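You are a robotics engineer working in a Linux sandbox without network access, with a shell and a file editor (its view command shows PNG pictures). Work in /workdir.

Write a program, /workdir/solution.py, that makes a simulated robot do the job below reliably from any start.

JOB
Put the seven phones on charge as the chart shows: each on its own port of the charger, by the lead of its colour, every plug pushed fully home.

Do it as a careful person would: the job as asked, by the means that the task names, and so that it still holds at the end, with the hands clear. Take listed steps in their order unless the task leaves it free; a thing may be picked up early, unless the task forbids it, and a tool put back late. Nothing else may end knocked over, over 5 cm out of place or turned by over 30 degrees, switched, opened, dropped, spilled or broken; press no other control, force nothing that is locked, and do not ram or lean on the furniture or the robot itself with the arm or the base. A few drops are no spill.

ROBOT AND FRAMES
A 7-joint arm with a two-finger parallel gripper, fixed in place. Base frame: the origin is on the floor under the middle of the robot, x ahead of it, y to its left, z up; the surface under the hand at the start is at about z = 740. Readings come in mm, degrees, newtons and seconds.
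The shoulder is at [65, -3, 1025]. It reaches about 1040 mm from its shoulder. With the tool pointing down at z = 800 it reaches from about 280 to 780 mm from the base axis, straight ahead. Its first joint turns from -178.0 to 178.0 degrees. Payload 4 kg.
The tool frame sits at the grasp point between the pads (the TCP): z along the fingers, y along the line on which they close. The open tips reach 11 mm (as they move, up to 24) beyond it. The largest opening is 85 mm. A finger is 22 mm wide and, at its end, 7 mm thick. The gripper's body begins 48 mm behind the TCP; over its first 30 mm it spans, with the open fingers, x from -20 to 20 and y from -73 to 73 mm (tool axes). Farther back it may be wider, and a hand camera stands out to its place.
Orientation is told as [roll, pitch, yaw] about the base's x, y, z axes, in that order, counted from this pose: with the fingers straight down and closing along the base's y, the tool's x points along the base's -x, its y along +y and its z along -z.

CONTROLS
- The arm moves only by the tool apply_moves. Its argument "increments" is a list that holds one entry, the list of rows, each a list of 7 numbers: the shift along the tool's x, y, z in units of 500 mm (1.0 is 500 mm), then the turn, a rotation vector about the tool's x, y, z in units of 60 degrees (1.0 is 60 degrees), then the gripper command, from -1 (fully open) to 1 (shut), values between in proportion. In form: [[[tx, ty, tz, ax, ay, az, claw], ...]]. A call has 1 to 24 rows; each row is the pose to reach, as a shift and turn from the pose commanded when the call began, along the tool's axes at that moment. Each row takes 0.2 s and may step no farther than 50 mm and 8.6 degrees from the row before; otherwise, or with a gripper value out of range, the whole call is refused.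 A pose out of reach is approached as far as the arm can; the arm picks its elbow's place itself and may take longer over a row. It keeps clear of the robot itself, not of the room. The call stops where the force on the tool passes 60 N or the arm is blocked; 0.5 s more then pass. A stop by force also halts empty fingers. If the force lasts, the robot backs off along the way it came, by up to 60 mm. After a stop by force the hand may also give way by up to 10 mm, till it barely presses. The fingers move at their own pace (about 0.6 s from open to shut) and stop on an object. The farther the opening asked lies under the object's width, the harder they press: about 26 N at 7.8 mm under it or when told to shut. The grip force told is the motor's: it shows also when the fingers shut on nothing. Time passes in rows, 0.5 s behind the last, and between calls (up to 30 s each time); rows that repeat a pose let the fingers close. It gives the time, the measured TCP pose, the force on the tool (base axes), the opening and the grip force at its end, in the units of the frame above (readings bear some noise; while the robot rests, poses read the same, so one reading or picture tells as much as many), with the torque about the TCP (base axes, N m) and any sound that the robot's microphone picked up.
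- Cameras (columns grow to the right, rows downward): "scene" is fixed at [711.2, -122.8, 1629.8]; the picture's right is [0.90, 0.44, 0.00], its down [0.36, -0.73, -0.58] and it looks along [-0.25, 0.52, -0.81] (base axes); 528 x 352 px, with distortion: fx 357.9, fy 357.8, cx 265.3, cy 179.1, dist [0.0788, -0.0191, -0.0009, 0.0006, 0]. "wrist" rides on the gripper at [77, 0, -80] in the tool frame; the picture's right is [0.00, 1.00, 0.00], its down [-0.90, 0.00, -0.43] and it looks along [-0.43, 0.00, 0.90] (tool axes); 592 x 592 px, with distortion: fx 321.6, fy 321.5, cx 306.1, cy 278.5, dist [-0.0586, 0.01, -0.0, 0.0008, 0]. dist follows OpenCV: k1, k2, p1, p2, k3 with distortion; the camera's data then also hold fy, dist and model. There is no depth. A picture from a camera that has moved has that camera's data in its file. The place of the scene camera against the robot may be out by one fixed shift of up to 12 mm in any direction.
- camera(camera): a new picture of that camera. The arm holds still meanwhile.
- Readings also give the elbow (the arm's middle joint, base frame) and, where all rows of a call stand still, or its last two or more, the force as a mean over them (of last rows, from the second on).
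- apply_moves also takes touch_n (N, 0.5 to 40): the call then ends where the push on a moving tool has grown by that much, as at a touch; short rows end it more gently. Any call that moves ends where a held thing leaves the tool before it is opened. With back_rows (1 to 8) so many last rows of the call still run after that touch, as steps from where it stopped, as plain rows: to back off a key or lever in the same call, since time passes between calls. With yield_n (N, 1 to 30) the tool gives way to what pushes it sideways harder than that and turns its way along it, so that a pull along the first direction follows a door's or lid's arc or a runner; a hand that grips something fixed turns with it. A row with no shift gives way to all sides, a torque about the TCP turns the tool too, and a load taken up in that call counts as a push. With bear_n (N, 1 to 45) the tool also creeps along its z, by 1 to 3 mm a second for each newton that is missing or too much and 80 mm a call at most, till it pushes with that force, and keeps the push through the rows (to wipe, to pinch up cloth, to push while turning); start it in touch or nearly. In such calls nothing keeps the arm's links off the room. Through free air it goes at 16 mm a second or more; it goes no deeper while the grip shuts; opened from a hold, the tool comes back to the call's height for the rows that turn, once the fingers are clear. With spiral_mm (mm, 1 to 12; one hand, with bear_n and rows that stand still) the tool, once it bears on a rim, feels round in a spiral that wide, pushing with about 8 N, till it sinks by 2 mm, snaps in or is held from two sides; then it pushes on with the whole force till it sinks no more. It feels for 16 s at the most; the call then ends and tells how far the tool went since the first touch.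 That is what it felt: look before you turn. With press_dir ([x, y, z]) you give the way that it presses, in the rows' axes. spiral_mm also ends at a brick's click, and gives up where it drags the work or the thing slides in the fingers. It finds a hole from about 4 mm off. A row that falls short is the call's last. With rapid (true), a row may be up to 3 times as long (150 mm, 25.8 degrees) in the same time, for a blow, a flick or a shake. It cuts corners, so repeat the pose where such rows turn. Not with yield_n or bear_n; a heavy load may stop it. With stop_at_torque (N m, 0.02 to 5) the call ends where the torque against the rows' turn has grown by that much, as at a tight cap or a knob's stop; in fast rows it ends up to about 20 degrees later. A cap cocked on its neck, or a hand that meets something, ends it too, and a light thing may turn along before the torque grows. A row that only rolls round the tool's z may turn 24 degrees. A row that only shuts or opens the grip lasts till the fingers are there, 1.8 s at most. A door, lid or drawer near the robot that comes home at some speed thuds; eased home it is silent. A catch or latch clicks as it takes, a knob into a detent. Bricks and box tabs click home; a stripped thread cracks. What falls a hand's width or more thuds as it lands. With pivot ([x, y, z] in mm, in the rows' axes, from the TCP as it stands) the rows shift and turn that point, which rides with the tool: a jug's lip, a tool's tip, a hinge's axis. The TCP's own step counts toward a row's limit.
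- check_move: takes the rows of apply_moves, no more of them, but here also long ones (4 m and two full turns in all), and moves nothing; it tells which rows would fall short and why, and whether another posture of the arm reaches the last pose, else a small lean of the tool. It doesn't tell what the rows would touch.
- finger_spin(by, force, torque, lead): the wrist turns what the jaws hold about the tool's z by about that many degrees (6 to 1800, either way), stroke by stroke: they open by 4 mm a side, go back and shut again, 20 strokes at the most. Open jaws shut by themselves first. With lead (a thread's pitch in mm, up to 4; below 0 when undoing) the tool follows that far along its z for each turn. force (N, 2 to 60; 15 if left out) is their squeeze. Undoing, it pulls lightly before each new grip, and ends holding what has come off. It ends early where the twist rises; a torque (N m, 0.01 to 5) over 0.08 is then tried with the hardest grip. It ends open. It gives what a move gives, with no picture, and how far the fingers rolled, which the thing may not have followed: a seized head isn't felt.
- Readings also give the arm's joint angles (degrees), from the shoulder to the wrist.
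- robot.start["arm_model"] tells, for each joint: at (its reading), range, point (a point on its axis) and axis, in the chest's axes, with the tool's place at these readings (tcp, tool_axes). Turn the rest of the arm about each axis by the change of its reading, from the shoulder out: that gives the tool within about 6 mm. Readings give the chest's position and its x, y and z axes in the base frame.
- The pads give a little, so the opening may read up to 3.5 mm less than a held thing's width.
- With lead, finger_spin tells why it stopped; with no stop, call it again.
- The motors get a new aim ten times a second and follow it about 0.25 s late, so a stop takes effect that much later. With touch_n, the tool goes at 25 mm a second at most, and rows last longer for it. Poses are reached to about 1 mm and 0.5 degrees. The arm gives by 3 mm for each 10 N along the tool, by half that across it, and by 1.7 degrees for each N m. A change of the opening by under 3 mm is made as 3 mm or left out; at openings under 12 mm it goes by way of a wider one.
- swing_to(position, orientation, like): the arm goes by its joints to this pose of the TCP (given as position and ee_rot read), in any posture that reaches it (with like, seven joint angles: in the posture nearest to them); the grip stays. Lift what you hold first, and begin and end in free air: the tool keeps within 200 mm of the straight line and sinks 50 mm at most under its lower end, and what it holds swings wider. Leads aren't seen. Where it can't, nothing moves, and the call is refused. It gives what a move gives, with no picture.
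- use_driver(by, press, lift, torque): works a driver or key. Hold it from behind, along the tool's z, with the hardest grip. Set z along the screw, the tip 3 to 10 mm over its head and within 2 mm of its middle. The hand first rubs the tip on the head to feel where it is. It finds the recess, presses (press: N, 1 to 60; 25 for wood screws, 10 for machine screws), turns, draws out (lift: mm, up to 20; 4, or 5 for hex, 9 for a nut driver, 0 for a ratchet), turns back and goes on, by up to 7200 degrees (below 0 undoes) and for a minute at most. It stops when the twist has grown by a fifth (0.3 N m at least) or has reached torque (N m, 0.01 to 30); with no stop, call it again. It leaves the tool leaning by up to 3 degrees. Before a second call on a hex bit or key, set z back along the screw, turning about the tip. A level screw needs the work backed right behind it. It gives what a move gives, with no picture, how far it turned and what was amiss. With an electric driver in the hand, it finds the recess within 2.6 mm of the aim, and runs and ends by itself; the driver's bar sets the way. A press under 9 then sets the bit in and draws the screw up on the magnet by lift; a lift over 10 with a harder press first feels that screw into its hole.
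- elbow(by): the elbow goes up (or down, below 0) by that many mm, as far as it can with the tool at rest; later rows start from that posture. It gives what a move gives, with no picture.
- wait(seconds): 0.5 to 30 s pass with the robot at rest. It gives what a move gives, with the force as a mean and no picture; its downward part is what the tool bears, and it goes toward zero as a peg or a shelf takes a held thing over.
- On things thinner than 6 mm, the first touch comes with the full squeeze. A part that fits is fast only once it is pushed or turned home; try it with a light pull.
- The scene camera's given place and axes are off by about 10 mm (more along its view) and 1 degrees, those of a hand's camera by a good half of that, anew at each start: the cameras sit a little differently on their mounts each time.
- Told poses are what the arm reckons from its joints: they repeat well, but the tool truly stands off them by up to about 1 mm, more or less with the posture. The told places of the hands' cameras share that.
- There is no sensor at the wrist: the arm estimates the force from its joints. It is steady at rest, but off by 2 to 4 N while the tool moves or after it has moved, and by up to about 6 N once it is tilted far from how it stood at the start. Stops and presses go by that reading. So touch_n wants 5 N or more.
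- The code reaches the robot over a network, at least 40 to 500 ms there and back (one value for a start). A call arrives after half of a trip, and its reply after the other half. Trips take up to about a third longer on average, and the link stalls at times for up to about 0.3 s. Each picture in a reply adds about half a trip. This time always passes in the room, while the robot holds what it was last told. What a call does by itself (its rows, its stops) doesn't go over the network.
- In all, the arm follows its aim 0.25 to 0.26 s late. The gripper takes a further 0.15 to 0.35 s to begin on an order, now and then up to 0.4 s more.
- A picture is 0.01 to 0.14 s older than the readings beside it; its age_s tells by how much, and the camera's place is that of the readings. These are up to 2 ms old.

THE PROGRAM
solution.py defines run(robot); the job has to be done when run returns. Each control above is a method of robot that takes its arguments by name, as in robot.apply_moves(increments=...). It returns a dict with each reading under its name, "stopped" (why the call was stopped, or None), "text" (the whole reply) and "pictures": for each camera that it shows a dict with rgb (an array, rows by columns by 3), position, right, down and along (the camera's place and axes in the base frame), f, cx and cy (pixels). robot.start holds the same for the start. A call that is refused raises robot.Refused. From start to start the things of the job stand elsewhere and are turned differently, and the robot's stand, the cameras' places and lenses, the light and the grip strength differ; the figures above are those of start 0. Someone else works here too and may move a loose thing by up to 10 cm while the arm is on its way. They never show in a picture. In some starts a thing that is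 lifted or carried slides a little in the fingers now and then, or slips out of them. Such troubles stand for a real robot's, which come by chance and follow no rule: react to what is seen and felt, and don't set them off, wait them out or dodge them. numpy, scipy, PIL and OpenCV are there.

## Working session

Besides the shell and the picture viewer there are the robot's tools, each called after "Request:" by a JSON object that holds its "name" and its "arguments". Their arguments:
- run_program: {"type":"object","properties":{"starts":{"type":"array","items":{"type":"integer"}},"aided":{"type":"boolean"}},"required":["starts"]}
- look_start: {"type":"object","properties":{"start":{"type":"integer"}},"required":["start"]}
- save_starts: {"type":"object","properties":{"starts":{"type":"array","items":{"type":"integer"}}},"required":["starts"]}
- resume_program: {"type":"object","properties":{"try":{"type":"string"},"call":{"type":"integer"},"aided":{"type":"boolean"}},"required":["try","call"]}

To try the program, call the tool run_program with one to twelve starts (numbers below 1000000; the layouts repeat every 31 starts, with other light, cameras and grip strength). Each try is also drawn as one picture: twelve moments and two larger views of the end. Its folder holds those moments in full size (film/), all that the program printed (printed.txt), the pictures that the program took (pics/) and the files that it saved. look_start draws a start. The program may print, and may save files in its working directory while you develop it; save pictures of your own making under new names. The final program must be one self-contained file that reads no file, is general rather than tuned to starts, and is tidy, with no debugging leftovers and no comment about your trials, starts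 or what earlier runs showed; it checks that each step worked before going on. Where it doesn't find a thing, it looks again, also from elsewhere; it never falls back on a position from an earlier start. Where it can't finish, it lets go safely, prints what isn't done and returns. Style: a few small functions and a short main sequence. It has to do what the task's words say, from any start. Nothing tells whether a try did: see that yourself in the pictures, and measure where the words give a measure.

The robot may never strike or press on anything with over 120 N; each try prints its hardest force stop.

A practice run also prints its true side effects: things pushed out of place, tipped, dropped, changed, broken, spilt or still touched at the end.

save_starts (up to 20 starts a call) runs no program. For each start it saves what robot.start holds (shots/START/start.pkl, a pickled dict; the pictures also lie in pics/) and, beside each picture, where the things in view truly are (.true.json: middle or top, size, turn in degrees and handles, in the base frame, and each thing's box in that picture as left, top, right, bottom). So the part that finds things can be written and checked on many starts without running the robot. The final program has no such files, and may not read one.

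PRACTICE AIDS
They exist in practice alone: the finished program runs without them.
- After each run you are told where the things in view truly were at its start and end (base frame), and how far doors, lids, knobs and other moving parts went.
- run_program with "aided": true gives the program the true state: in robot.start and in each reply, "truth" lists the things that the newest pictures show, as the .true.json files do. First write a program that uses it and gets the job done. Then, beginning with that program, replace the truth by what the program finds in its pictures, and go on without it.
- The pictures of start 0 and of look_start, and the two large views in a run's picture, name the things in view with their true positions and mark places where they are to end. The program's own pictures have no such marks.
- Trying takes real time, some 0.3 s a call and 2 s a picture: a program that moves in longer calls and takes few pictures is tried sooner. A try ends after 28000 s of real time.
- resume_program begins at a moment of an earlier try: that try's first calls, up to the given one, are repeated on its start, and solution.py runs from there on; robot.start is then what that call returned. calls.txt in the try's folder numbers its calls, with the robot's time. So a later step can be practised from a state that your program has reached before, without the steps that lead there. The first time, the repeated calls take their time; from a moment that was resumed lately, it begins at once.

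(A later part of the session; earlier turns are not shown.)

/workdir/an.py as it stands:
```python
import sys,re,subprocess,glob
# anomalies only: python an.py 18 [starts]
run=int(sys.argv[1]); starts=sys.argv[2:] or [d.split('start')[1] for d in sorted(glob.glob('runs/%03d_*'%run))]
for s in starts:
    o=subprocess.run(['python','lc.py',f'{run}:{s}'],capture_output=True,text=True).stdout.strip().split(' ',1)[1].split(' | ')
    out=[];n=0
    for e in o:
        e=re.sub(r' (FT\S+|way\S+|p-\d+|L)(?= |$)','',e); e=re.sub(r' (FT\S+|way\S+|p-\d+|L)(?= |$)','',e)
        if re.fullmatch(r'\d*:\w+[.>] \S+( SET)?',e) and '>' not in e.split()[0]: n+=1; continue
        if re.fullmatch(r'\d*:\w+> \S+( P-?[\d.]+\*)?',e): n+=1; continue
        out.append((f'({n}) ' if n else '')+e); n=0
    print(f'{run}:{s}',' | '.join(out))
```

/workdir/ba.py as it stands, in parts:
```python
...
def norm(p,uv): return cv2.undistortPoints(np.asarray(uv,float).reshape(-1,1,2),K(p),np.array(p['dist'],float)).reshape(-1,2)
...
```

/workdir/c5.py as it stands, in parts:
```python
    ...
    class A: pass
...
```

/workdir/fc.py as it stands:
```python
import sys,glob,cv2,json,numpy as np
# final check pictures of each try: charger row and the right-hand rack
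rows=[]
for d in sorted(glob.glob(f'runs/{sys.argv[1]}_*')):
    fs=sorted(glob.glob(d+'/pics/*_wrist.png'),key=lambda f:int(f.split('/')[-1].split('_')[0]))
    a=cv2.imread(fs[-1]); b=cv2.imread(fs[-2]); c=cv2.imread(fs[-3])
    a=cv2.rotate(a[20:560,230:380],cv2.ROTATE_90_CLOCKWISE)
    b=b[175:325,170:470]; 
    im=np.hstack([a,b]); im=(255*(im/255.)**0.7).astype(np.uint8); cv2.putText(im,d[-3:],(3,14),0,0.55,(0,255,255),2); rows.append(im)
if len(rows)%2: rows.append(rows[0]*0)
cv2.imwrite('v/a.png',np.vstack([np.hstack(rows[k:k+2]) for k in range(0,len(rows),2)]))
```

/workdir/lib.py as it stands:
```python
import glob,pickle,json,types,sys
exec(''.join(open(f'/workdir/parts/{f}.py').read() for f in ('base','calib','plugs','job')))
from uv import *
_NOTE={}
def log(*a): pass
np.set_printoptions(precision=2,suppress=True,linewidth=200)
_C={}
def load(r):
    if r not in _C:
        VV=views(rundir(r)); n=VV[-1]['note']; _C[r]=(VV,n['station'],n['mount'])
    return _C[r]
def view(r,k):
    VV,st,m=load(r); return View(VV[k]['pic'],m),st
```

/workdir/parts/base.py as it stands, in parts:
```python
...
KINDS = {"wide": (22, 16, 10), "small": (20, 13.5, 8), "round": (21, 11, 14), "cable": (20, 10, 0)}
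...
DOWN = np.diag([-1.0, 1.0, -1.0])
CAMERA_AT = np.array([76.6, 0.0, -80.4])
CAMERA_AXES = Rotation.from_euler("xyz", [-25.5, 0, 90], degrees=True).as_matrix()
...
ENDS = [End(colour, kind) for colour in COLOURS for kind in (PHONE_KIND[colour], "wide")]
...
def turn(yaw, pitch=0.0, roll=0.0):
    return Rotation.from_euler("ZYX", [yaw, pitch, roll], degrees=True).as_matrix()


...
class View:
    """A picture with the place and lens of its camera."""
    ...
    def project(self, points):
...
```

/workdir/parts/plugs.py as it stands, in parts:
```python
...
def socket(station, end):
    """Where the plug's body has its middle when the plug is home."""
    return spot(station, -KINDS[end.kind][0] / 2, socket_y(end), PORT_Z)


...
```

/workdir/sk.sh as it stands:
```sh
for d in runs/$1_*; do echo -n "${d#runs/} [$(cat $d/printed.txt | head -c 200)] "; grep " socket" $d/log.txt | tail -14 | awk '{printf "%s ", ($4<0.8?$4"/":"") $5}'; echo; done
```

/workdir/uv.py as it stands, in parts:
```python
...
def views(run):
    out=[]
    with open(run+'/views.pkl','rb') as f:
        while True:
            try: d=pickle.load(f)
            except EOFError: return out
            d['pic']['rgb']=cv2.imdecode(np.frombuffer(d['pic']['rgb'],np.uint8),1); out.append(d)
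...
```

```bash
cd /workdir && sh sk.sh 033; python an.py 33; grep -c "^left" runs/033_*/log.txt | tr '\n' ' '; python fc.py 033
```

```text
033_start341 [] 0.75 0.5 0.5 -0.5 -0.5 -1.25 -0.5 -0.5 -0.5 -0.75 -1.5 -0.5 -1.25 0.75/-0.75 
033_start342 [] 0.75 0.5 0.5 -0.25 -0.25 -0.5 0.25 -0.25 -0.5 -0.5 -1.25 -0.5 -0.5 0.68/-0.0 
033_start343 [] 0.25 1.0 -0.0 -0.0 0.25 -0.25 0.5 0.25 -0.0 -0.25 -0.5 -0.25 0.5 0.68/0.5 
033_start344 [] 0.25 0.25 -0.25 -1.0 -0.5 -1.25 -0.25 -0.75 0.5 -0.75 -0.25 -0.75 -0.0 0.76/-0.5 
033_start345 [] -0.0 0.75 -0.5 -0.5 -0.75 -0.75 -0.0 -0.0 -0.25 -0.5 -0.5 -0.5 -0.5 0.63/-0.25 
033_start346 [] 1.25 -2.75 1.25 -3.75 -0.0 -4.0 0.25 -4.0 -1.0 -4.0 -1.75 -4.0 -2.25 0.7/-3.75 
033_start347 [] 1.75 1.0 1.25 -0.0 0.25 -1.0 0.75 -0.25 -0.0 -0.5 -0.75 -0.5 -0.75 0.69/-0.25 
033_start348 [] -0.25 1.25 -0.5 -0.0 -0.5 -0.75 -0.25 0.25 0.5 -0.0 0.25 0.25 0.5 0.63/0.5 
033_start349 [] 1.0 1.25 0.5 -0.0 -0.25 -0.0 -0.0 0.25 -0.25 -0.0 -0.75 -0.5 -0.5 0.65/0.25 
033_start350 [] 0.25 -0.25 -0.0 -1.25 -1.0 -1.5 -0.5 -0.75 -0.25 -1.5 -0.75 -1.5 0.25 0.67/-1.25 
033_start352 [] 0.25 0.75 0.25 -0.0 -0.25 -0.75 -0.0 -0.0 0.75 -0.5 -0.25 -0.25 0.25 0.65/-0.0 
033_start354 [] -0.5 0.75 -0.25 -0.25 -1.25 -1.0 -0.75 -0.0 -0.25 -0.25 -0.75 -0.0 -0.25 0.64/-0.0 
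33:341 (13) 34:whiS. -105,405,19 SET [re/wh 388 0.97] [bl/gr 384 0.9] | (2) 64:bluW> -55,44,-1 FF2.3/1 P2.0* | (11) 640 CHECK
33:342 (13) 34:whiW. -76,380,14 tilt(-2 z3.5 1.13) SET | 36:whiS. -85,421,16 SET [ye/bl 384 0.76] [bl/ye 385 0.97] HOOKye-bl | (4) 56:yelW. -87,164,6 SET [wh/re 386 0.81] [re/wh 381 0.64] HOOKwh-re | (2) 75:whiW. -86,286,-9 tilt(-1 z3.5 1.12) SET | (1) 79:whiW. -85,328,3 SET [bl/gr 388 0.73] | (14) 847 CHECK
33:343 (4) 17:bluS. -20,22,-35 tilt(-2 z3.5 0.99) SET | (6) 30:whiW. -61,431,-26 tilt(-2 z3.5 1.05) w17.2 SET | (1) 33:whiS. -39,467,11 SET [re/ye 385 0.94] [ye/re 388 0.52] HOOKye-re | (10) 89:whiW> -65,341,-15 tilt(-1 z3.5 1.07) P2.6* | (8) 703 CHECK
33:344 (15) 37:whiS. -77,407,-4 SET [gr/or 371 1.0] | (14) 658 CHECK
33:345 (12) 32:bluW. -90,64,-8 SET [ye/bl 364 0.85] [bl/ye 389 0.66] HOOKbl-ye | (2) 48:bluS. -84,209,23 DRAW60 [-140 187.] [-295.3 0 0.] w2.9 | (2) 54:bluS. -89,165,5 SET [ye/bl 383 0.86] [bl/gr 389 0.99] | (4) 87:redW> -64,257,4 low(0:4.3) low(-38:-0.3) P2.8* | (1) 93:oraW> -55,-45,1 FF-4.2/-5 P2.7* | (7) 747 CHECK
33:346 (14) 33:oraS. -88,-142,-13 SET [gr/or 371 0.92] [or/gr 389 0.54] HOOKor-gr | (4) 62:oraS. -82,-166,-3 SET [or/gr 388 0.69] | (2) 80:bluW> -55,43,-1 tilt(-2 z3.5 1.11) P3.6* | (3) 90:whiW> -60,338,-11 SET | (6) 114:redS> -52,289,57 P-1.9 P-1.9 P-1.3 P4.8 P-1.4 P-1.0 P-1.1 SET | (3) 774 CHECK
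33:347 (12) 32:whiW. -82,361,-19 SET [re/wh 384 0.15] | (14) 618 CHECK whs1.12/1.75
33:348 (12) 37:bluS. -59,139,32 SET [bl/or 378 0.61] [or/bl 354 0.9] HOOKbl-or | (6) 62:oraS. -59,-141,-39 SET [wh/re 386 1.0] | (14) 764 CHECK
33:349 (28) 622 CHECK
33:350 (16) 37:whiW. -100,361,-29 SET [re/ye 385 1.0] | (13) 104:bluS> -51,143,31 P0.6 P3.7 P0.6 P1.4 P2.5 P4.4 P4.6 SET | (1) 679 CHECK
33:352 (2) 13:whiW. -155,274,-44 tilt(-1 z5.0 0.97) w0.0 | 15:whiW. -157,273,-46 tilt(1 z4.0 1.03) w0.0 | 17:whiW. -152,277,-50 DRAW66 [-195 327.] [0 0 0.] w2.8 | (9) 36:oraS. -204,67,73 tilt(-1 z4.0 1.1) SET | (2) 41:redW. -87,269,12 !slip LOST | (2) 51:whiS. -85,387,-7 SET [bl/gr 387 0.96] | (5) 90:whiW> -64,338,-12 SET | (3) 101:blaW> -42,-264,-1 !slip FF-10.7/-0 LOST | (1) 105:blaW> -36,-71,55 tilt(-12 z3.0 0.72) DRAW53 [-66 -115.] [-263.1 0 0.] low(0:2.4) low(-38:1.9) DOWN[0.64, -0.05, 1.53] w2.4 | (7) 786 CHECK
33:354 (14) 41:bluS. -77,126,43 SET [bl/or 363 0.92] [or/bl 370 0.99] HOOKor-bl | 54:oraW. -52,-42,-17 tilt(0 z3.5 1.16) SET | (5) 74:oraS. -72,-124,-29 SET [re/ye 380 0.92] [ye/re 365 0.7] HOOKre-ye | (4) 100:yelR. -67,294,18 DRAW36 [-99 278.] [96.9 0 0.] w2.5 | (3) 116:redS. -83,341,10 low(0:4.5) low(-38:-1.3) SET | 126:whiW. -65,363,0 SET [re/wh 388 0.96] [bl/gr 387 0.78] [gr/bl 386 0.7] HOOKbl-gr | (19) 1137 CHECK
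runs/033_start341/log.txt:1 runs/033_start342/log.txt:1 runs/033_start343/log.txt:1 runs/033_start344/log.txt:1 runs/033_start345/log.txt:1 runs/033_start346/log.txt:1 runs/033_start347/log.txt:1 runs/033_start348/log.txt:1 runs/033_start349/log.txt:1 runs/033_start350/log.txt:1 runs/033_start352/log.txt:1 runs/033_start354/log.txt:1 
```

View /workdir/runs/033_start342/film.png

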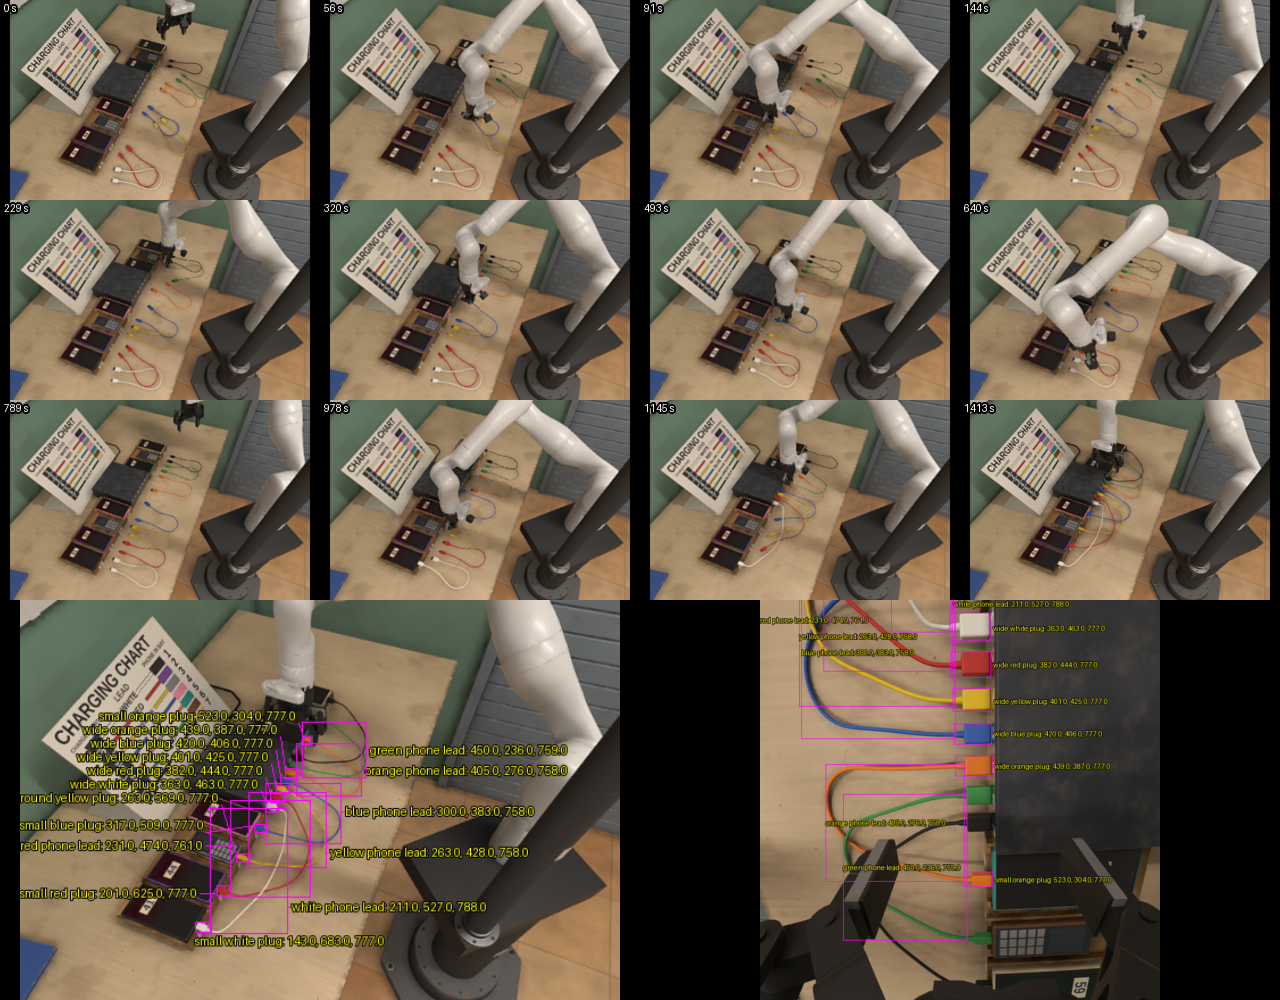

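```bash
cd /workdir && tail -32 runs/033_start346/moves.txt | grep -v "^# " | cut -c1-260; grep "^station" runs/033_start346/log.txt; python - <<'EOF'
from lib import *
VV,st,m=load('33:346')
for k in range(-5,0):
    p=VV[k]['pic']; v=View(p,m); print(p['age_s'], v.hand-VV[k]['last']['position'], VV[k]['last']['ee_rot'])
v=View(VV[-1]['pic'],m); im=cv2.resize(v.rgb[...,::-1],None,fx=2,fy=2,interpolation=cv2.INTER_CUBIC)
for e in ENDS:
    L,W,_=KINDS[e.kind]; c=socket(st,e)+np.array([(a*L/2,b*W/2,3.5) for a,b in((1,1),(1,-1),(-1,-1),(-1,1))])@turn(st[2]).T
    cv2.polylines(im,[(v.project(c)*2+.5).round().astype(np.int32)],True,(0,255,255),1)
cv2.imwrite('v/a.png',im[:900,300:900])
EOF
grep -A32 "bring red small True" runs/033_start346/log.txt | cut -c1-120 | head -60
```

```text
760 t1417.3 n13 [347.3, 609.3, 800.3] [0.5, -0.9, 44.9] F[-2.8, -2.8, 1.4] T[0.06, -0.28, 0.23] w13.6 g24.8 J[52.2, 67.7, -39.5, 46.8, 37.7, 73.8, 144.0] [] {'touch_n': 8}
761 t1420.2 n10 [352.7, 615.0, 800.3] [-0.1, 0.7, 45.0] F[-14.8, -21.8, 6.3] T[-0.25, 0.03, 0.15] w13.6 g24.5 J[54.0, 70.4, -39.3, 39.6, 37.2, 78.8, 146.7] ['heard: snap'] {'touch_n': 25}
762 t1421.7 n3 [352.4, 614.5, 800.0] [0.2, -0.6, 44.8] F[-3.9, -4.6, 0.7] T[-0.04, -0.01, 0.13] w13.6 g24.6 J[53.1, 69.0, -39.2, 43.3, 37.5, 75.8, 145.2] [] {}
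763 t1424.2 n3 [352.4, 614.5, 800.2] [0.3, -0.5, 44.8] F[-0.7, -0.2, 1.4] T[0.1, -0.16, 0.05] w18.4 g0.1 J[53.1, 69.0, -39.2, 43.1, 37.5, 75.9, 145.3] ['mean force: [-0.69, -0.28, 1.2]'] {}
764 t1425.9 n4 [353.6, 615.8, 845.8] [0.1, -1.2, 44.8] F[-0.7, 0.0, 0.0] T[0.15, -0.13, -0.04] w18.4 g0.0 J[53.6, 66.1, -39.6, 40.6, 36.7, 80.3, 146.3] [] {}
765 t1428.2 n6 [205.9, 738.5, 873.2] [-0.2, -16.2, 66.4] F[-1.5, -0.6, -0.1] T[0.2, -0.27, 0.1] w85.1 g0.1 J[69.0, 64.1, -39.6, 42.3, 43.8, 67.6, 149.4] [] {}
766 PIC 126 check_sockets/look_down/look_at
767 t1430.7 n5 [324.0, 639.1, 878.9] [0.0, -6.0, 55.3] F[-0.5, -1.1, 0.9] T[0.28, -0.18, 0.17] w85.1 g0.0 J[55.9, 62.0, -40.1, 44.3, 37.8, 76.9, 151.9] [] {}
768 PIC 127 check_sockets/look_down/look_at
769 t1434.5 n10 [588.1, 384.8, 877.1] [0.6, -0.8, 23.8] F[-1.9, -0.2, 0.6] T[0.07, -0.24, 0.23] w85.1 g0.0 J[23.0, 59.8, -38.2, 48.8, 32.8, 78.7, 152.6] [] {}
770 PIC 128 check_sockets/look_down/look_at
771 t1437.0 n4 [669.1, 304.0, 876.6] [0.7, -0.6, 14.5] F[-1.5, 0.7, 0.3] T[0.06, -0.2, 0.26] w85.1 g0.0 J[16.9, 64.2, -36.2, 37.0, 31.8, 84.0, 156.8] [] {}
772 PIC 129 check_sockets/look_down/look_at
773 t1440.4 n9 [494.2, 464.8, 877.6] [1.1, 10.3, -42.0] F[-1.5, -0.6, 0.4] T[0.23, -0.31, 0.03] w85.1 g0.1 J[30.1, 56.2, -30.6, 54.6, 15.5, 72.7, 85.2] [] {}
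774 PIC 130 check_sockets/look_down/look_at
station [460.2 517.   44.8] 0.3965596893258091 [-6.32 -9.68 -4.34  0.7  -0.52  0.24] 157
0.028 [-0.29 -2.69 -2.69] [-0.2, -16.2, 66.4]
0.054 [-1.53 -2.13 -1.65] [0.0, -6.0, 55.3]
0.026 [-2.66 -0.77 -1.51] [0.6, -0.8, 23.8]
0.032 [-2.44 -0.77 -1.63] [0.7, -0.6, 14.5]
0.031 [-1.71  2.63 -0.56] [1.1, 10.3, -42.0]
bring red small True [ 89. -10.   0.]
 seen red [('small', array([-52.  , 289.35]), 57, 1.26, -0.46)]
 tilt [0.  0.  1.  0.5] -1 1.18
 way [0. 0. 0.] 0.001 0.001
 lower 0 [-0.39  0.33 -0.43]
 down [-0.29  0.43  0.07] [-0.4, 0.1, 0.9]
 shut [-0.29  0.43  0.07] 13.6 24.7
 lined [-10.16   0.56   0.38]
 felt True [ 2.08  1.28 -0.52] [-4.53  0.69  1.  ]
 pushed [-1.9   2.92 -3.82] [-25.72  -4.9    4.  ] 13.6  
 lined [-10.44   0.13   0.68]
 felt True [ 3.35  0.29 -1.82] [-0.43  0.99 -0.4 ]
 pushed [-1.9   3.06 -3.52] [-1.27  0.28  0.3 ] 13.6  stopped in row 10: the force on the tool changed by as much 
 lined [-10.02  -0.58   0.98]
 felt True [5.19 0.3  1.38] [-0.57  0.42  0.1 ]
 pushed [-1.32  0.8   0.38] [-1.7   0.42  0.6 ] 13.6  stopped in row 10: the force on the tool changed by as much 
 lined [-9.95  0.2   0.08]
 felt True [ 4.7  -0.48  1.48] [-2.27  0.84  1.1 ]
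 pushed [4.83 0.47 4.38] [-21.12  -6.23   8.3 ] 13.6  
 lined [-10.02  -0.32   0.08]
 felt True [ 4.06  1.14 -0.52] [-1.63  0.35  0.3 ]
 pushed [-1.4   2.14 -1.82] [-4.03 -0.08  0.7 ] 13.6  stopped in row 10: the force on the tool changed by as much 
 lined [-9.66 -0.33  0.68]
 felt True [ 4.28 -1.76 -0.12] [-1.35  0.91  1.  ]
 pushed [-0.97 -0.26 -1.52] [-2.19  0.63  0.8 ] 13.6  stopped in row 10: the force on the tool changed by as much 
 lined [-9.81 -0.08  0.58]
 felt True [ 4.84 -0.76 -0.72] [-1.84  1.41  0.7 ]
 pushed [-1.11  1.44 -1.42] [-3.25  0.27  1.  ] 13.6  stopped in row 10: the force on the tool changed by as much 
 set down True [1.63 0.04 0.48]
bring red small True [ 44.8 -10.    0. ]
 seen red [('small', array([-53.18, 304.82]), 25, 1.26, -0.47)]
 tilt [ 0.  0. -1.  1.] 2 1.13
 way [0. 0. 0.] 0.0 0.0
 lower 0 [1.61 0.1  0.57]
 down [0.41 0.3  0.47] [-0.9, -0.1, 2.5]
 shut [0.61 0.3  0.57] 13.6 24.5
 lined [-10.35  -0.21   0.23]
 felt True [2.31 0.37 0.13] [-5.59  0.33  3.9 ]
 pushed [ 1.59  1.04 -0.57] [-26.21  -7.09   8.1 ] 13.6 snap 
bring yellow round True [ 91. -10.   0.]
 seen yellow [('round', array([-51.  , 219.35]), 45, 1.19, -0.45)]
 tilt [0.  0.  1.  0.5] -1 1.07
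 way [0. 0. 0.] 0.0 0.0
 lower 0 [ 1.73 -0.08 -0.1 ]
 down [0.63 0.22 0.1 ] [-1.3, -0.8, 0.9]
 shut [0.73 0.32 0.5 ] 11.3 24.4
 lined [-15.76  -0.22   0.8 ]
 felt True [ 3.82 -0.13 -0.5 ] [-3.47  1.19 -0.1 ]
 pushed [ 2.19  0.41 -0.9 ] [-23.74  -4.18   4.9 ] 11.3 snap 
bring blue small True [77.  0.  0.]
 seen blue [('small', array([-50.65, 140.35]), 31, 1.1, -0.37)]
 tilt [-0.5  0.   1.   1.5] -2 1.04
 way [0. 4. 0.] 0.065 0.049
 lower 0 [ 1.4   0.24 -0.35]
 down [ 0.6   0.44 -0.25] [-0.7, -0.6, 1.3]
 shut [ 0.8   0.44 -0.05] 13.6 24.7
 lined [-10.3   -0.05   0.72]
 felt True [ 3.07  0.25 -0.98] [-3.96 -0.01  1.4 ]
 pushed [ 2.92  0.49 -0.98] [-25.86  -5.04   6.3 ] 13.6 snap 
 socket white small 0.96 1.25
```

View /workdir/v/a.png

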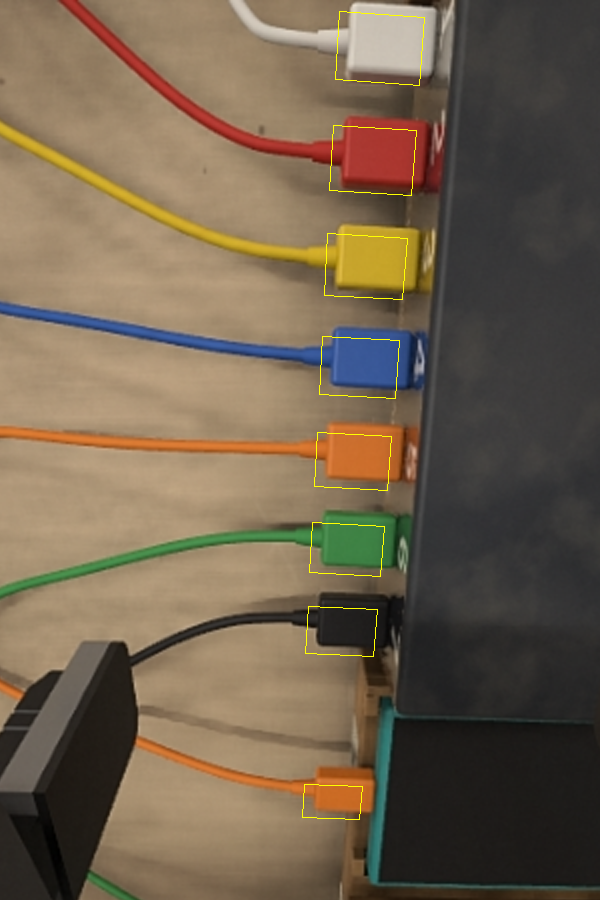

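```bash
cd /workdir && cat > toff.py <<'EOF'
import lib
from lib import *
for d in sorted(glob.glob('runs/02[1-4]_*'))+sorted(glob.glob('runs/033_*')):
    r=f"{int(d[5:8])}:{d.split('start')[1]}"
    f=open(d+'/views.pkl','rb'); O=[];B=[]
    while True:
        try: v=pickle.load(f)
        except EOFError: break
        p=v['pic']; A=np.array([p[k] for k in ("right","down","along")],float).T@CAMERA_AXES.T
        o=(np.array(p['position'])-v['last']['position'])@A-CAMERA_AT
        O.append(o); B.append(A@o); m=v['note'].get('mount')
    O=np.array(O)
    j=json.load(open(sorted(glob.glob(d+'/pics/*_wrist.json'))[0]))
    print(r,'off',np.median(O,0),'sd',O.std(0),'first',np.array(j['position']), 'mount',m[:3] if m is not None else None)
EOF
python toff.py; ls runs/033_start346/pics | head -4
```

```text
21:26 off [-1.87 -0.89  2.78] sd [0.35 0.44 0.23] first [ 100.8  425.2 1116.1] mount [  1.71   2.98 -14.27]
21:31 off [ 1.21  0.05 -0.08] sd [0.32 0.39 0.25] first [  15.8  449.9 1109.9] mount [-6.34  0.01  1.61]
21:32 off [ 0.2   1.11 -0.15] sd [0.47 0.29 0.23] first [ 361.   138.7 1125.1] mount [ 4.34 -0.58 -7.68]
21:34 off [ 1.16 -0.72 -0.25] sd [0.38 0.35 0.2 ] first [ 182.1  368.1 1169.1] mount [-0.97 -3.43  3.13]
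21:35 off [0.93 0.59 0.05] sd [0.28 0.3  0.17] first [ 178.5  380.7 1116.8] mount [-9.75 -5.42  7.17]
21:36 off [ 0.44 -0.61 -0.05] sd [0.3  0.25 0.22] first [ 338.6  197.  1159.7] mount [-6.18 -2.1   6.3 ]
21:37 off [ 0.77 -0.57  0.04] sd [0.33 0.28 0.22] first [ 258.   338.1 1127.1] mount [ 3.43 -4.56 -6.55]
21:38 off [ 0.72  0.5  -0.04] sd [0.34 0.34 0.3 ] first [ 277.6  293.4 1089.3] mount [0.06 1.29 3.8 ]
21:39 off [ 1.01  0.76 -0.13] sd [0.38 0.32 0.2 ] first [ -52.5  458.9 1133.4] mount [2.65 1.6  3.63]
21:40 off [ 1.24  0.28 -0.18] sd [0.27 0.45 0.26] first [  55.6  351.  1168.5] mount [ 3.7  -2.49 -8.7 ]
21:42 off [-0.48  0.07 -0.05] sd [0.22 0.38 0.22] first [ 259.3  315.4 1171.8] mount [-1.72 -1.68  0.45]
21:56 off [ 0.25 -0.63 -0.06] sd [0.34 0.32 0.24] first [ 281.3  288.4 1183.6] mount [-0.06 -1.49 -8.83]
22:28 off [-0.71  0.12 -0.14] sd [0.25 0.52 0.3 ] first [  87.   445.7 1104.5] mount [-1.51 -2.88  0.41]
22:29 off [ 0.15  0.89 -0.02] sd [0.38 0.23 0.19] first [ 250.2  323.1 1164.8] mount [-8.43 -1.72  6.53]
22:30 off [-0.23  0.75 -0.01] sd [0.33 0.36 0.22] first [ 260.7  313.4 1103. ] mount [-0.14  4.2  -2.52]
22:64 off [-0.5   0.95 -0.13] sd [0.42 0.44 0.24] first [ -51.3  471.3 1095.6] mount [ 0.97  0.61 -6.25]
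22:70 off [-0.03 -1.17 -0.26] sd [0.53 0.39 0.3 ] first [ 272.6  299.1 1178. ] mount [ 1.08  5.2  -1.62]
22:72 off [ 1.02  0.3  -0.05] sd [0.26 0.33 0.21] first [ 443.4  -23.7 1091.3] mount [ 0.48 -2.7  -5.9 ]
22:74 off [ 0.4   1.04 -0.19] sd [0.44 0.28 0.24] first [  53.   353.8 1185.3] mount [-0.19 -2.49 -4.76]
22:75 off [ 0.51  0.9  -0.01] sd [0.4  0.25 0.18] first [ 139.8  405.8 1137.5] mount [  2.42  -0.84 -10.94]
22:76 off [0.99 0.87 0.41] sd [0.41 0.39 0.28] first [ 347.1  166.4 1110.1] mount [  8.02   0.29 -12.41]
22:77 off [ 0.38 -0.96 -0.05] sd [0.4  0.33 0.24] first [ 374.7   91.3 1127.8] mount [1.35 2.83 0.2 ]
22:78 off [-0.16 -0.87 -0.21] sd [0.44 0.43 0.25] first [ 383.3   24.2 1186.1] mount [ 0.97  4.39 -5.78]
22:79 off [-0.42 -0.83 -0.18] sd [0.39 0.43 0.27] first [ 158.1  363.8 1190. ] mount [-4.7   0.28  5.91]
23:101 off [ 1.08  0.37 -0.04] sd [0.24 0.4  0.28] first [ 349.4  170.6 1166.3] mount [-0.37 -3.88 -3.1 ]
23:105 off [ 0.37  0.95 -0.06] sd [0.41 0.28 0.25] first [ 304.5  332.6 1087. ] mount [-2.52  2.2  -3.56]
23:106 off [-0.04  1.03 -0.32] sd [0.52 0.38 0.25] first [ 377.4   68.3 1149.6] mount [ 1.51 -0.61  3.56]
23:107 off [-0.43 -0.01  0.02] sd [0.21 0.39 0.24] first [ 402.4 -257.2 1108.6] mount [  2.55   0.86 -13.02]
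23:108 off [ 1.6  -1.02  0.5 ] sd [0.43 0.31 0.24] first [ -93.4  374.9 1157. ] mount [-5.47  2.47 -4.28]
23:109 off [ 1.08 -0.43  0.05] sd [0.32 0.35 0.25] first [ 308.7  294.4 1138.1] mount [ 1.4   2.81 -0.23]
23:110 off [-0.58  0.41 -0.1 ] sd [0.25 0.47 0.23] first [ -86.1  377.1 1193.4] mount [0.93 2.05 2.08]
23:111 off [ 1.23  0.12 -0.15] sd [0.23 0.4  0.22] first [ 359.4  142.3 1180.2] mount [ 3.95  6.74 -3.5 ]
23:116 off [0.18 0.86 0.07] sd [0.42 0.36 0.31] first [ 235.8  337.4 1156.3] mount [-0.05 -3.72  6.87]
23:123 off [ 0.9  -0.35 -0.07] sd [0.31 0.33 0.26] first [ 132.5  311.4 1184.8] mount [ 2.65  2.39 -0.19]
23:137 off [-0.5  -0.06 -0.08] sd [0.24 0.49 0.22] first [ -65.8  477.8 1096.8] mount [1.59 2.58 0.43]
23:75 off [0.5  0.89 0.01] sd [0.4  0.22 0.17] first [ 139.8  405.8 1137.5] mount [  2.46  -0.82 -10.97]
24:108 off [ 1.66 -0.99  0.54] sd [0.5  0.41 0.27] first [ -93.4  374.9 1157. ] mount [-5.46  2.45 -4.4 ]
24:205 off [ 1.39  0.12 -0.  ] sd [0.29 0.46 0.23] first [ 436.2 -118.6 1085.6] mount [1.85 4.05 3.17]
24:206 off [ 0.6  -1.05  0.11] sd [0.5  0.32 0.25] first [  -3.5  461.5 1151.6] mount [-6.59  0.08 -4.66]
24:207 off [ 1.4  -0.03 -0.11] sd [0.24 0.44 0.25] first [ 341.6  187.2 1131.1] mount [-6.8  -3.56 11.89]
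24:208 off [-0.58 -0.08 -0.11] sd [0.24 0.49 0.27] first [ 244.1  330.6 1158.5] mount [-0.09 -2.04  4.47]
24:210 off [0.68 0.74 0.07] sd [0.35 0.34 0.29] first [ 127.4  396.2 1156.5] mount [-0.48 -3.35  9.44]
24:211 off [ 0.79 -0.66  0.1 ] sd [0.35 0.34 0.25] first [-112.2  374.1 1167.5] mount [-0.2   0.85 -2.31]
24:212 off [-0.29 -1.02 -0.2 ] sd [0.46 0.46 0.32] first [ 354.1  331.7 1135.3] mount [-1.13 -9.7   7.24]
24:213 off [ 0.49 -0.74 -0.18] sd [0.48 0.29 0.24] first [ 139.1  405.2 1158.6] mount [-1.94  4.13 -8.57]
24:214 off [-0.44 -0.11  0.03] sd [0.22 0.42 0.25] first [ 285.7  284.3 1105.1] mount [-3.53  3.53 -1.93]
24:215 off [-0.53 -0.45 -0.23] sd [0.25 0.38 0.21] first [ 160.2  395.4 1089.7] mount [-4.38 -0.5   2.88]
24:218 off [-0.75 -0.21 -0.22] sd [0.28 0.52 0.25] first [ 390.   280.1 1090.8] mount [ 1.74 -7.96 -6.19]
33:341 off [-0.53  0.35 -0.06] sd [0.26 0.51 0.24] first [ 380.2   55.8 1190.7] mount [-2.67  2.16 -1.21]
33:342 off [ 0.75 -0.97 -0.2 ] sd [0.48 0.33 0.23] first [ 392.3  227.9 1099.7] mount [ 0.57 -6.59  4.35]
33:343 off [-0.56 -0.93 -0.17] sd [0.4  0.48 0.3 ] first [ 368.   140.8 1146.5] mount [ 3.46 -1.89 -6.84]
33:344 off [-0.16 -0.92 -0.12] sd [0.42 0.34 0.21] first [ 258.9  315.3 1179.7] mount [ 1.29  0.15 -2.9 ]
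33:345 off [ 1.34 -0.13 -0.21] sd [0.26 0.4  0.28] first [  51.8  440.2 1145.4] mount [4.2  1.93 0.4 ]
33:346 off [ 2.77 -0.23  1.5 ] sd [0.29 0.41 0.26] first [  49.7  441.1 1143.9] mount [-6.32 -9.68 -4.34]
33:347 off [-0.54 -0.62 -0.22] sd [0.36 0.47 0.28] first [ 358.9   99.  1193.5] mount [-3.5   1.79 -5.52]
33:348 off [ 0.71 -0.87  0.  ] sd [0.41 0.27 0.21] first [ 338.7   59.6 1193.2] mount [-2.96  0.43 -5.24]
33:349 off [ 0.01  0.86 -0.04] sd [0.41 0.37 0.27] first [ 383.    48.8 1139.1] mount [ 5.65  5.02 -5.36]
33:350 off [0.55 1.11 0.17] sd [0.49 0.45 0.27] first [ 389.3  278.1 1121.8] mount [-4.49  1.79 -8.63]
33:352 off [ 0.61 -0.93 -0.15] sd [0.47 0.28 0.18] first [  55.1  439.2 1099.4] mount [-5.53  3.58 -3.  ]
33:354 off [ 1.37 -0.64 -0.23] sd [0.33 0.4  0.2 ] first [ -66.1  374.7 1188. ] mount [ 5.18  4.8  -1.72]
000_scene.json
000_scene.png
000_wrist.json
000_wrist.png
```

```bash
cd /workdir && python - <<'EOF'
from lib import *
import os
out=[]
for n in sorted(map(int,os.listdir('shots'))):
    st=pickle.load(open(f'shots/{n}/start.pkl','rb')); p=st['pictures']['wrist']
    A=np.array([p[k] for k in ("right","down","along")],float).T@CAMERA_AXES.T
    o=(np.array(p['position'])-st['position'])@A-CAMERA_AT
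    roll,pitch,yaw=st['ee_rot']
    e=Rotation.from_matrix((turn(yaw,pitch,roll)@DOWN).T@A).as_rotvec(degrees=True)
    print(n,o,e,end=' | ' if n%2 else '\n')
EOF
```

```text
0 [ 0.02  0.79 -0.17] [-0.04  0.02 -0.03]
1 [-0.56  0.52 -0.47] [-0.09  0.03  0.08] | 2 [-0.42  0.56  0.07] [0.01 0.05 0.05]
3 [ 0.84 -0.94 -0.66] [-0.06 -0.04  0.03] | 4 [ 1.27  0.45 -0.23] [ 0.03  0.05 -0.07]
5 [0.81 0.83 0.02] [-0.    0.01  0.01] | 6 [0.96 0.26 0.16] [-0.04 -0.03  0.07]
7 [ 0.09  0.67 -0.31] [ 0.04 -0.01  0.04] | 8 [-0.9  -0.94 -0.31] [ 0.1  -0.   -0.01]
9 [-0.16  0.48 -0.17] [ 0.01  0.03 -0.07] | 10 [1.13 0.42 0.32] [0.11 0.12 0.07]
11 [ 0.1  -0.92 -0.3 ] [0.08 0.   0.06] | 12 [ 0.17  1.12 -0.13] [ 0.03 -0.02  0.03]
13 [1.7  0.35 0.1 ] [-0.11  0.    0.08] | 14 [-0.35  0.23  0.05] [-0.11 -0.04  0.06]
15 [1.23 0.24 0.03] [ 0.   -0.01 -0.01] | 16 [-0.09  0.62 -0.2 ] [ 0.09 -0.02  0.07]
17 [0.01 0.78 0.  ] [0.06 0.08 0.03] | 18 [-0.69 -0.41 -0.2 ] [-0.04  0.08  0.09]
19 [-0.8  -0.07 -0.29] [-0.02 -0.04 -0.07] | 20 [ 1.41  0.16 -0.29] [ 0.07  0.01 -0.02]
21 [ 1.4  0.9 -0.1] [ 0.    0.07 -0.  ] | 22 [ 0.56  0.78 -0.23] [ 0.07 -0.02  0.04]
23 [-0.7  -0.98 -0.59] [ 0.16  0.03 -0.  ] | 24 [ 0.11  0.67 -0.39] [ 0.05 -0.07 -0.  ]
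25 [-0.48 -0.88  0.61] [ 0.06  0.01 -0.02] | 26 [-2.16 -0.08  2.83] [-0.02  0.03  0.09]
27 [ 1.15 -0.06 -0.34] [ 0.02 -0.03  0.02] | 28 [-0.19  0.99  0.11] [-0.04 -0.07 -0.05]
29 [ 1.    1.04 -0.2 ] [ 0.15  0.   -0.04] | 30 [0.48 0.81 0.08] [ 0.01  0.09 -0.02]
31 [ 0.98 -0.5  -0.14] [-0.05  0.05  0.09] | 32 [1.12 0.82 0.03] [-0.09  0.01  0.03]
57 [ 0.3  -1.07 -0.01] [-0.02  0.03  0.  ] | 100 [-0.35 -0.67  0.05] [0.02 0.04 0.11]
101 [0.95 0.01 0.06] [-0.08  0.07 -0.05] | 102 [-0.64  0.14 -0.04] [ 0.01  0.04 -0.01]
103 [0.33 0.61 0.03] [-0.04  0.1  -0.04] | 104 [ 1.61 -0.22  0.  ] [ 0.02  0.08 -0.01]
105 [ 1.02  0.6  -0.29] [0.03 0.01 0.12] | 106 [ 1.25  1.16 -0.34] [-0.02 -0.08  0.07]
107 [-0.29  0.06  0.03] [-0.01  0.04  0.02] | 108 [ 0.88 -1.24  0.77] [ 0.07 -0.02  0.03]
109 [ 0.57 -0.89  0.16] [0.   0.05 0.02] | 110 [-0.21  0.68 -0.23] [-0.12  0.06 -0.11]
111 [ 1.33  0.13 -0.37] [ 0.05 -0.05 -0.03] | 112 [ 0.3  -0.92 -0.09] [ 0.05 -0.07  0.09]
113 [ 0.88  1.01 -0.03] [ 0.03 -0.05 -0.01] | 114 [-0.45  1.34 -0.03] [-0.02 -0.1  -0.13]
115 [ 1.21 -0.45 -0.29] [0.08 0.01 0.01] | 116 [0.67 0.53 0.05] [-0.03  0.12  0.01]
117 [-0.85  0.53 -0.45] [-0.06 -0.04 -0.11] | 118 [ 1.44  0.34 -0.16] [0.03 0.13 0.04]
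119 [ 1.02  0.44 -0.18] [-0.02  0.01 -0.08] | 
```

```bash
cd /workdir && cat > toff2.py <<'EOF'
from lib import *
def fit(A,G):
    M=np.vstack([np.c_[a,np.eye(3)[:,:2]] for a in A]); g=np.concatenate(G)
    x=np.linalg.lstsq(M,g,rcond=None)[0]; return x,(M@x-g).std()
E=[]
for d in sorted(glob.glob('runs/02[1-4]_*'))+sorted(glob.glob('runs/033_*')):
    r=f"{int(d[5:8])}:{d.split('start')[1]}"
    f=open(d+'/views.pkl','rb'); A=[];G=[];n=0
    while True:
        try: v=pickle.load(f)
        except EOFError: break
        p=v['pic']; a=np.array([p[k] for k in ("right","down","along")],float).T@CAMERA_AXES.T
        A.append(a); G.append(np.array(p['position'])-v['last']['position']-a@CAMERA_AT); n+='station' not in v['note']
    x,s=fit(A,G); y,_=fit(A[n-9:n],G[n-9:n]); E.append([*x[:3],*(y-x)[:3],s,np.linalg.norm(y[:3])])
    if np.linalg.norm(x[:3])>0.55 or np.linalg.norm(y[:3])>0.7: print(r,'all',x,round(s,2),'first nine',y)
E=np.array(E); print(np.median(E,0)); print(E.std(0)); print(np.sort(E[:,-1])[-12:])
print(v.keys())
EOF
python toff2.py
```

```text
21:26 all [-1.04 -0.18  2.81  1.16  0.08] 0.22 first nine [-1.25  0.06  2.86  1.17 -0.19]
21:34 all [ 0.49  0.07 -0.25  0.18 -1.03] 0.19 first nine [ 0.4  -0.1  -0.35  0.13 -0.81]
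22:70 all [ 0.56 -0.02 -0.27  1.26 -0.47] 0.26 first nine [ 0.52  0.41 -0.26  1.48 -0.81]
23:107 all [ 0.43 -0.03  0.01  0.9   0.13] 0.21 first nine [0.7  0.15 0.02 1.18 0.03]
23:108 all [ 1.76 -0.04  0.5   0.85 -0.63] 0.24 first nine [ 1.79  0.21  0.44  0.93 -0.73]
24:108 all [ 1.71 -0.01  0.52  0.82 -0.66] 0.31 first nine [ 1.87  0.02  0.55  0.99 -0.58]
24:206 all [ 0.82 -0.01  0.13  0.94 -0.7 ] 0.25 first nine [ 0.61  0.03  0.15  0.81 -0.87]
24:212 all [ 0.56 -0.07 -0.19  1.34 -0.14] 0.26 first nine [ 0.64  0.03 -0.16  1.51 -0.24]
33:345 all [ 0.61 -0.04 -0.28 -0.46 -0.69] 0.25 first nine [ 0.43 -0.11 -0.19 -0.6  -0.69]
33:346 all [3.46 0.14 1.5  0.82 0.19] 0.27 first nine [3.77 0.38 1.56 1.24 0.16]
33:350 all [ 1.28 -0.04  0.18 -0.35  1.33] 0.27 first nine [ 1.17 -0.1   0.25 -0.33  1.33]
[ 0.43 -0.01 -0.06 -0.09  0.12  0.02  0.23  0.48]
[0.51 0.08 0.44 0.18 0.15 0.05 0.03 0.64]
[0.62 0.63 0.63 0.65 0.66 0.71 0.72 1.2  1.85 1.95 3.12 4.1 ]
dict_keys(['k', 'call', 'tag', 'pic', 'last', 'truth', 'note'])
```

```bash
cd /workdir && ls && wc -l parts/*.py && cat final.sh build.sh && grep -n "camera_ahead" -n parts/*.py
```

```text
an.py
ba.py
build.sh
c1.py
c2.py
c3.py
c4.py
c5.py
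c6.py
c7.py
c8.py
c9.py
cal0.pkl
cal0.py
coarse.py
exp
fc.py
final.sh
final_v8.py
geo.py
inh.py
lc.py
lib.py
ls.py
mkexp.sh
mm.py
mont.py
mot.py
mv.py
ov.py
parts
parts_v1
parts_v2
parts_v3
parts_v4
parts_v5
parts_v6
parts_v7
parts_v8
pics
pv.py
runs
sheet.py
shots
sk.sh
solution.py
start0
t1.py
t10.py
t11.py
t12.py
t13.py
t14.py
t15.py
t16.py
t2.py
t20.py
t21.py
t22.py
t23.py
t24.py
t25.py
t26.py
t27.py
t3.py
t4.py
t5.py
t6.py
t7.py
t8.py
t9.py
tg.py
tl.py
toff.py
toff2.py
tr.py
tsk.pkl
tsk.py
uv.py
v
wd.py
  216 parts/base.py
  112 parts/calib.py
   48 parts/dev.py
  556 parts/job.py
  203 parts/plugs.py
   20 parts/survey0.py
 1155 total
cat parts/base.py parts/calib.py parts/plugs.py parts/job.py | grep -vE '^\s*(log\(|_NOTE)' > ${1:-solution.py}
cat parts/base.py parts/calib.py parts/plugs.py parts/job.py parts/dev.py > solution.py && python -c "import solution"
parts/base.py:113:        self.camera_ahead = ahead if abs(ahead) > 1 else 0
parts/base.py:156:        position = picture["position"] - self.camera_ahead * np.array(picture["along"])
```

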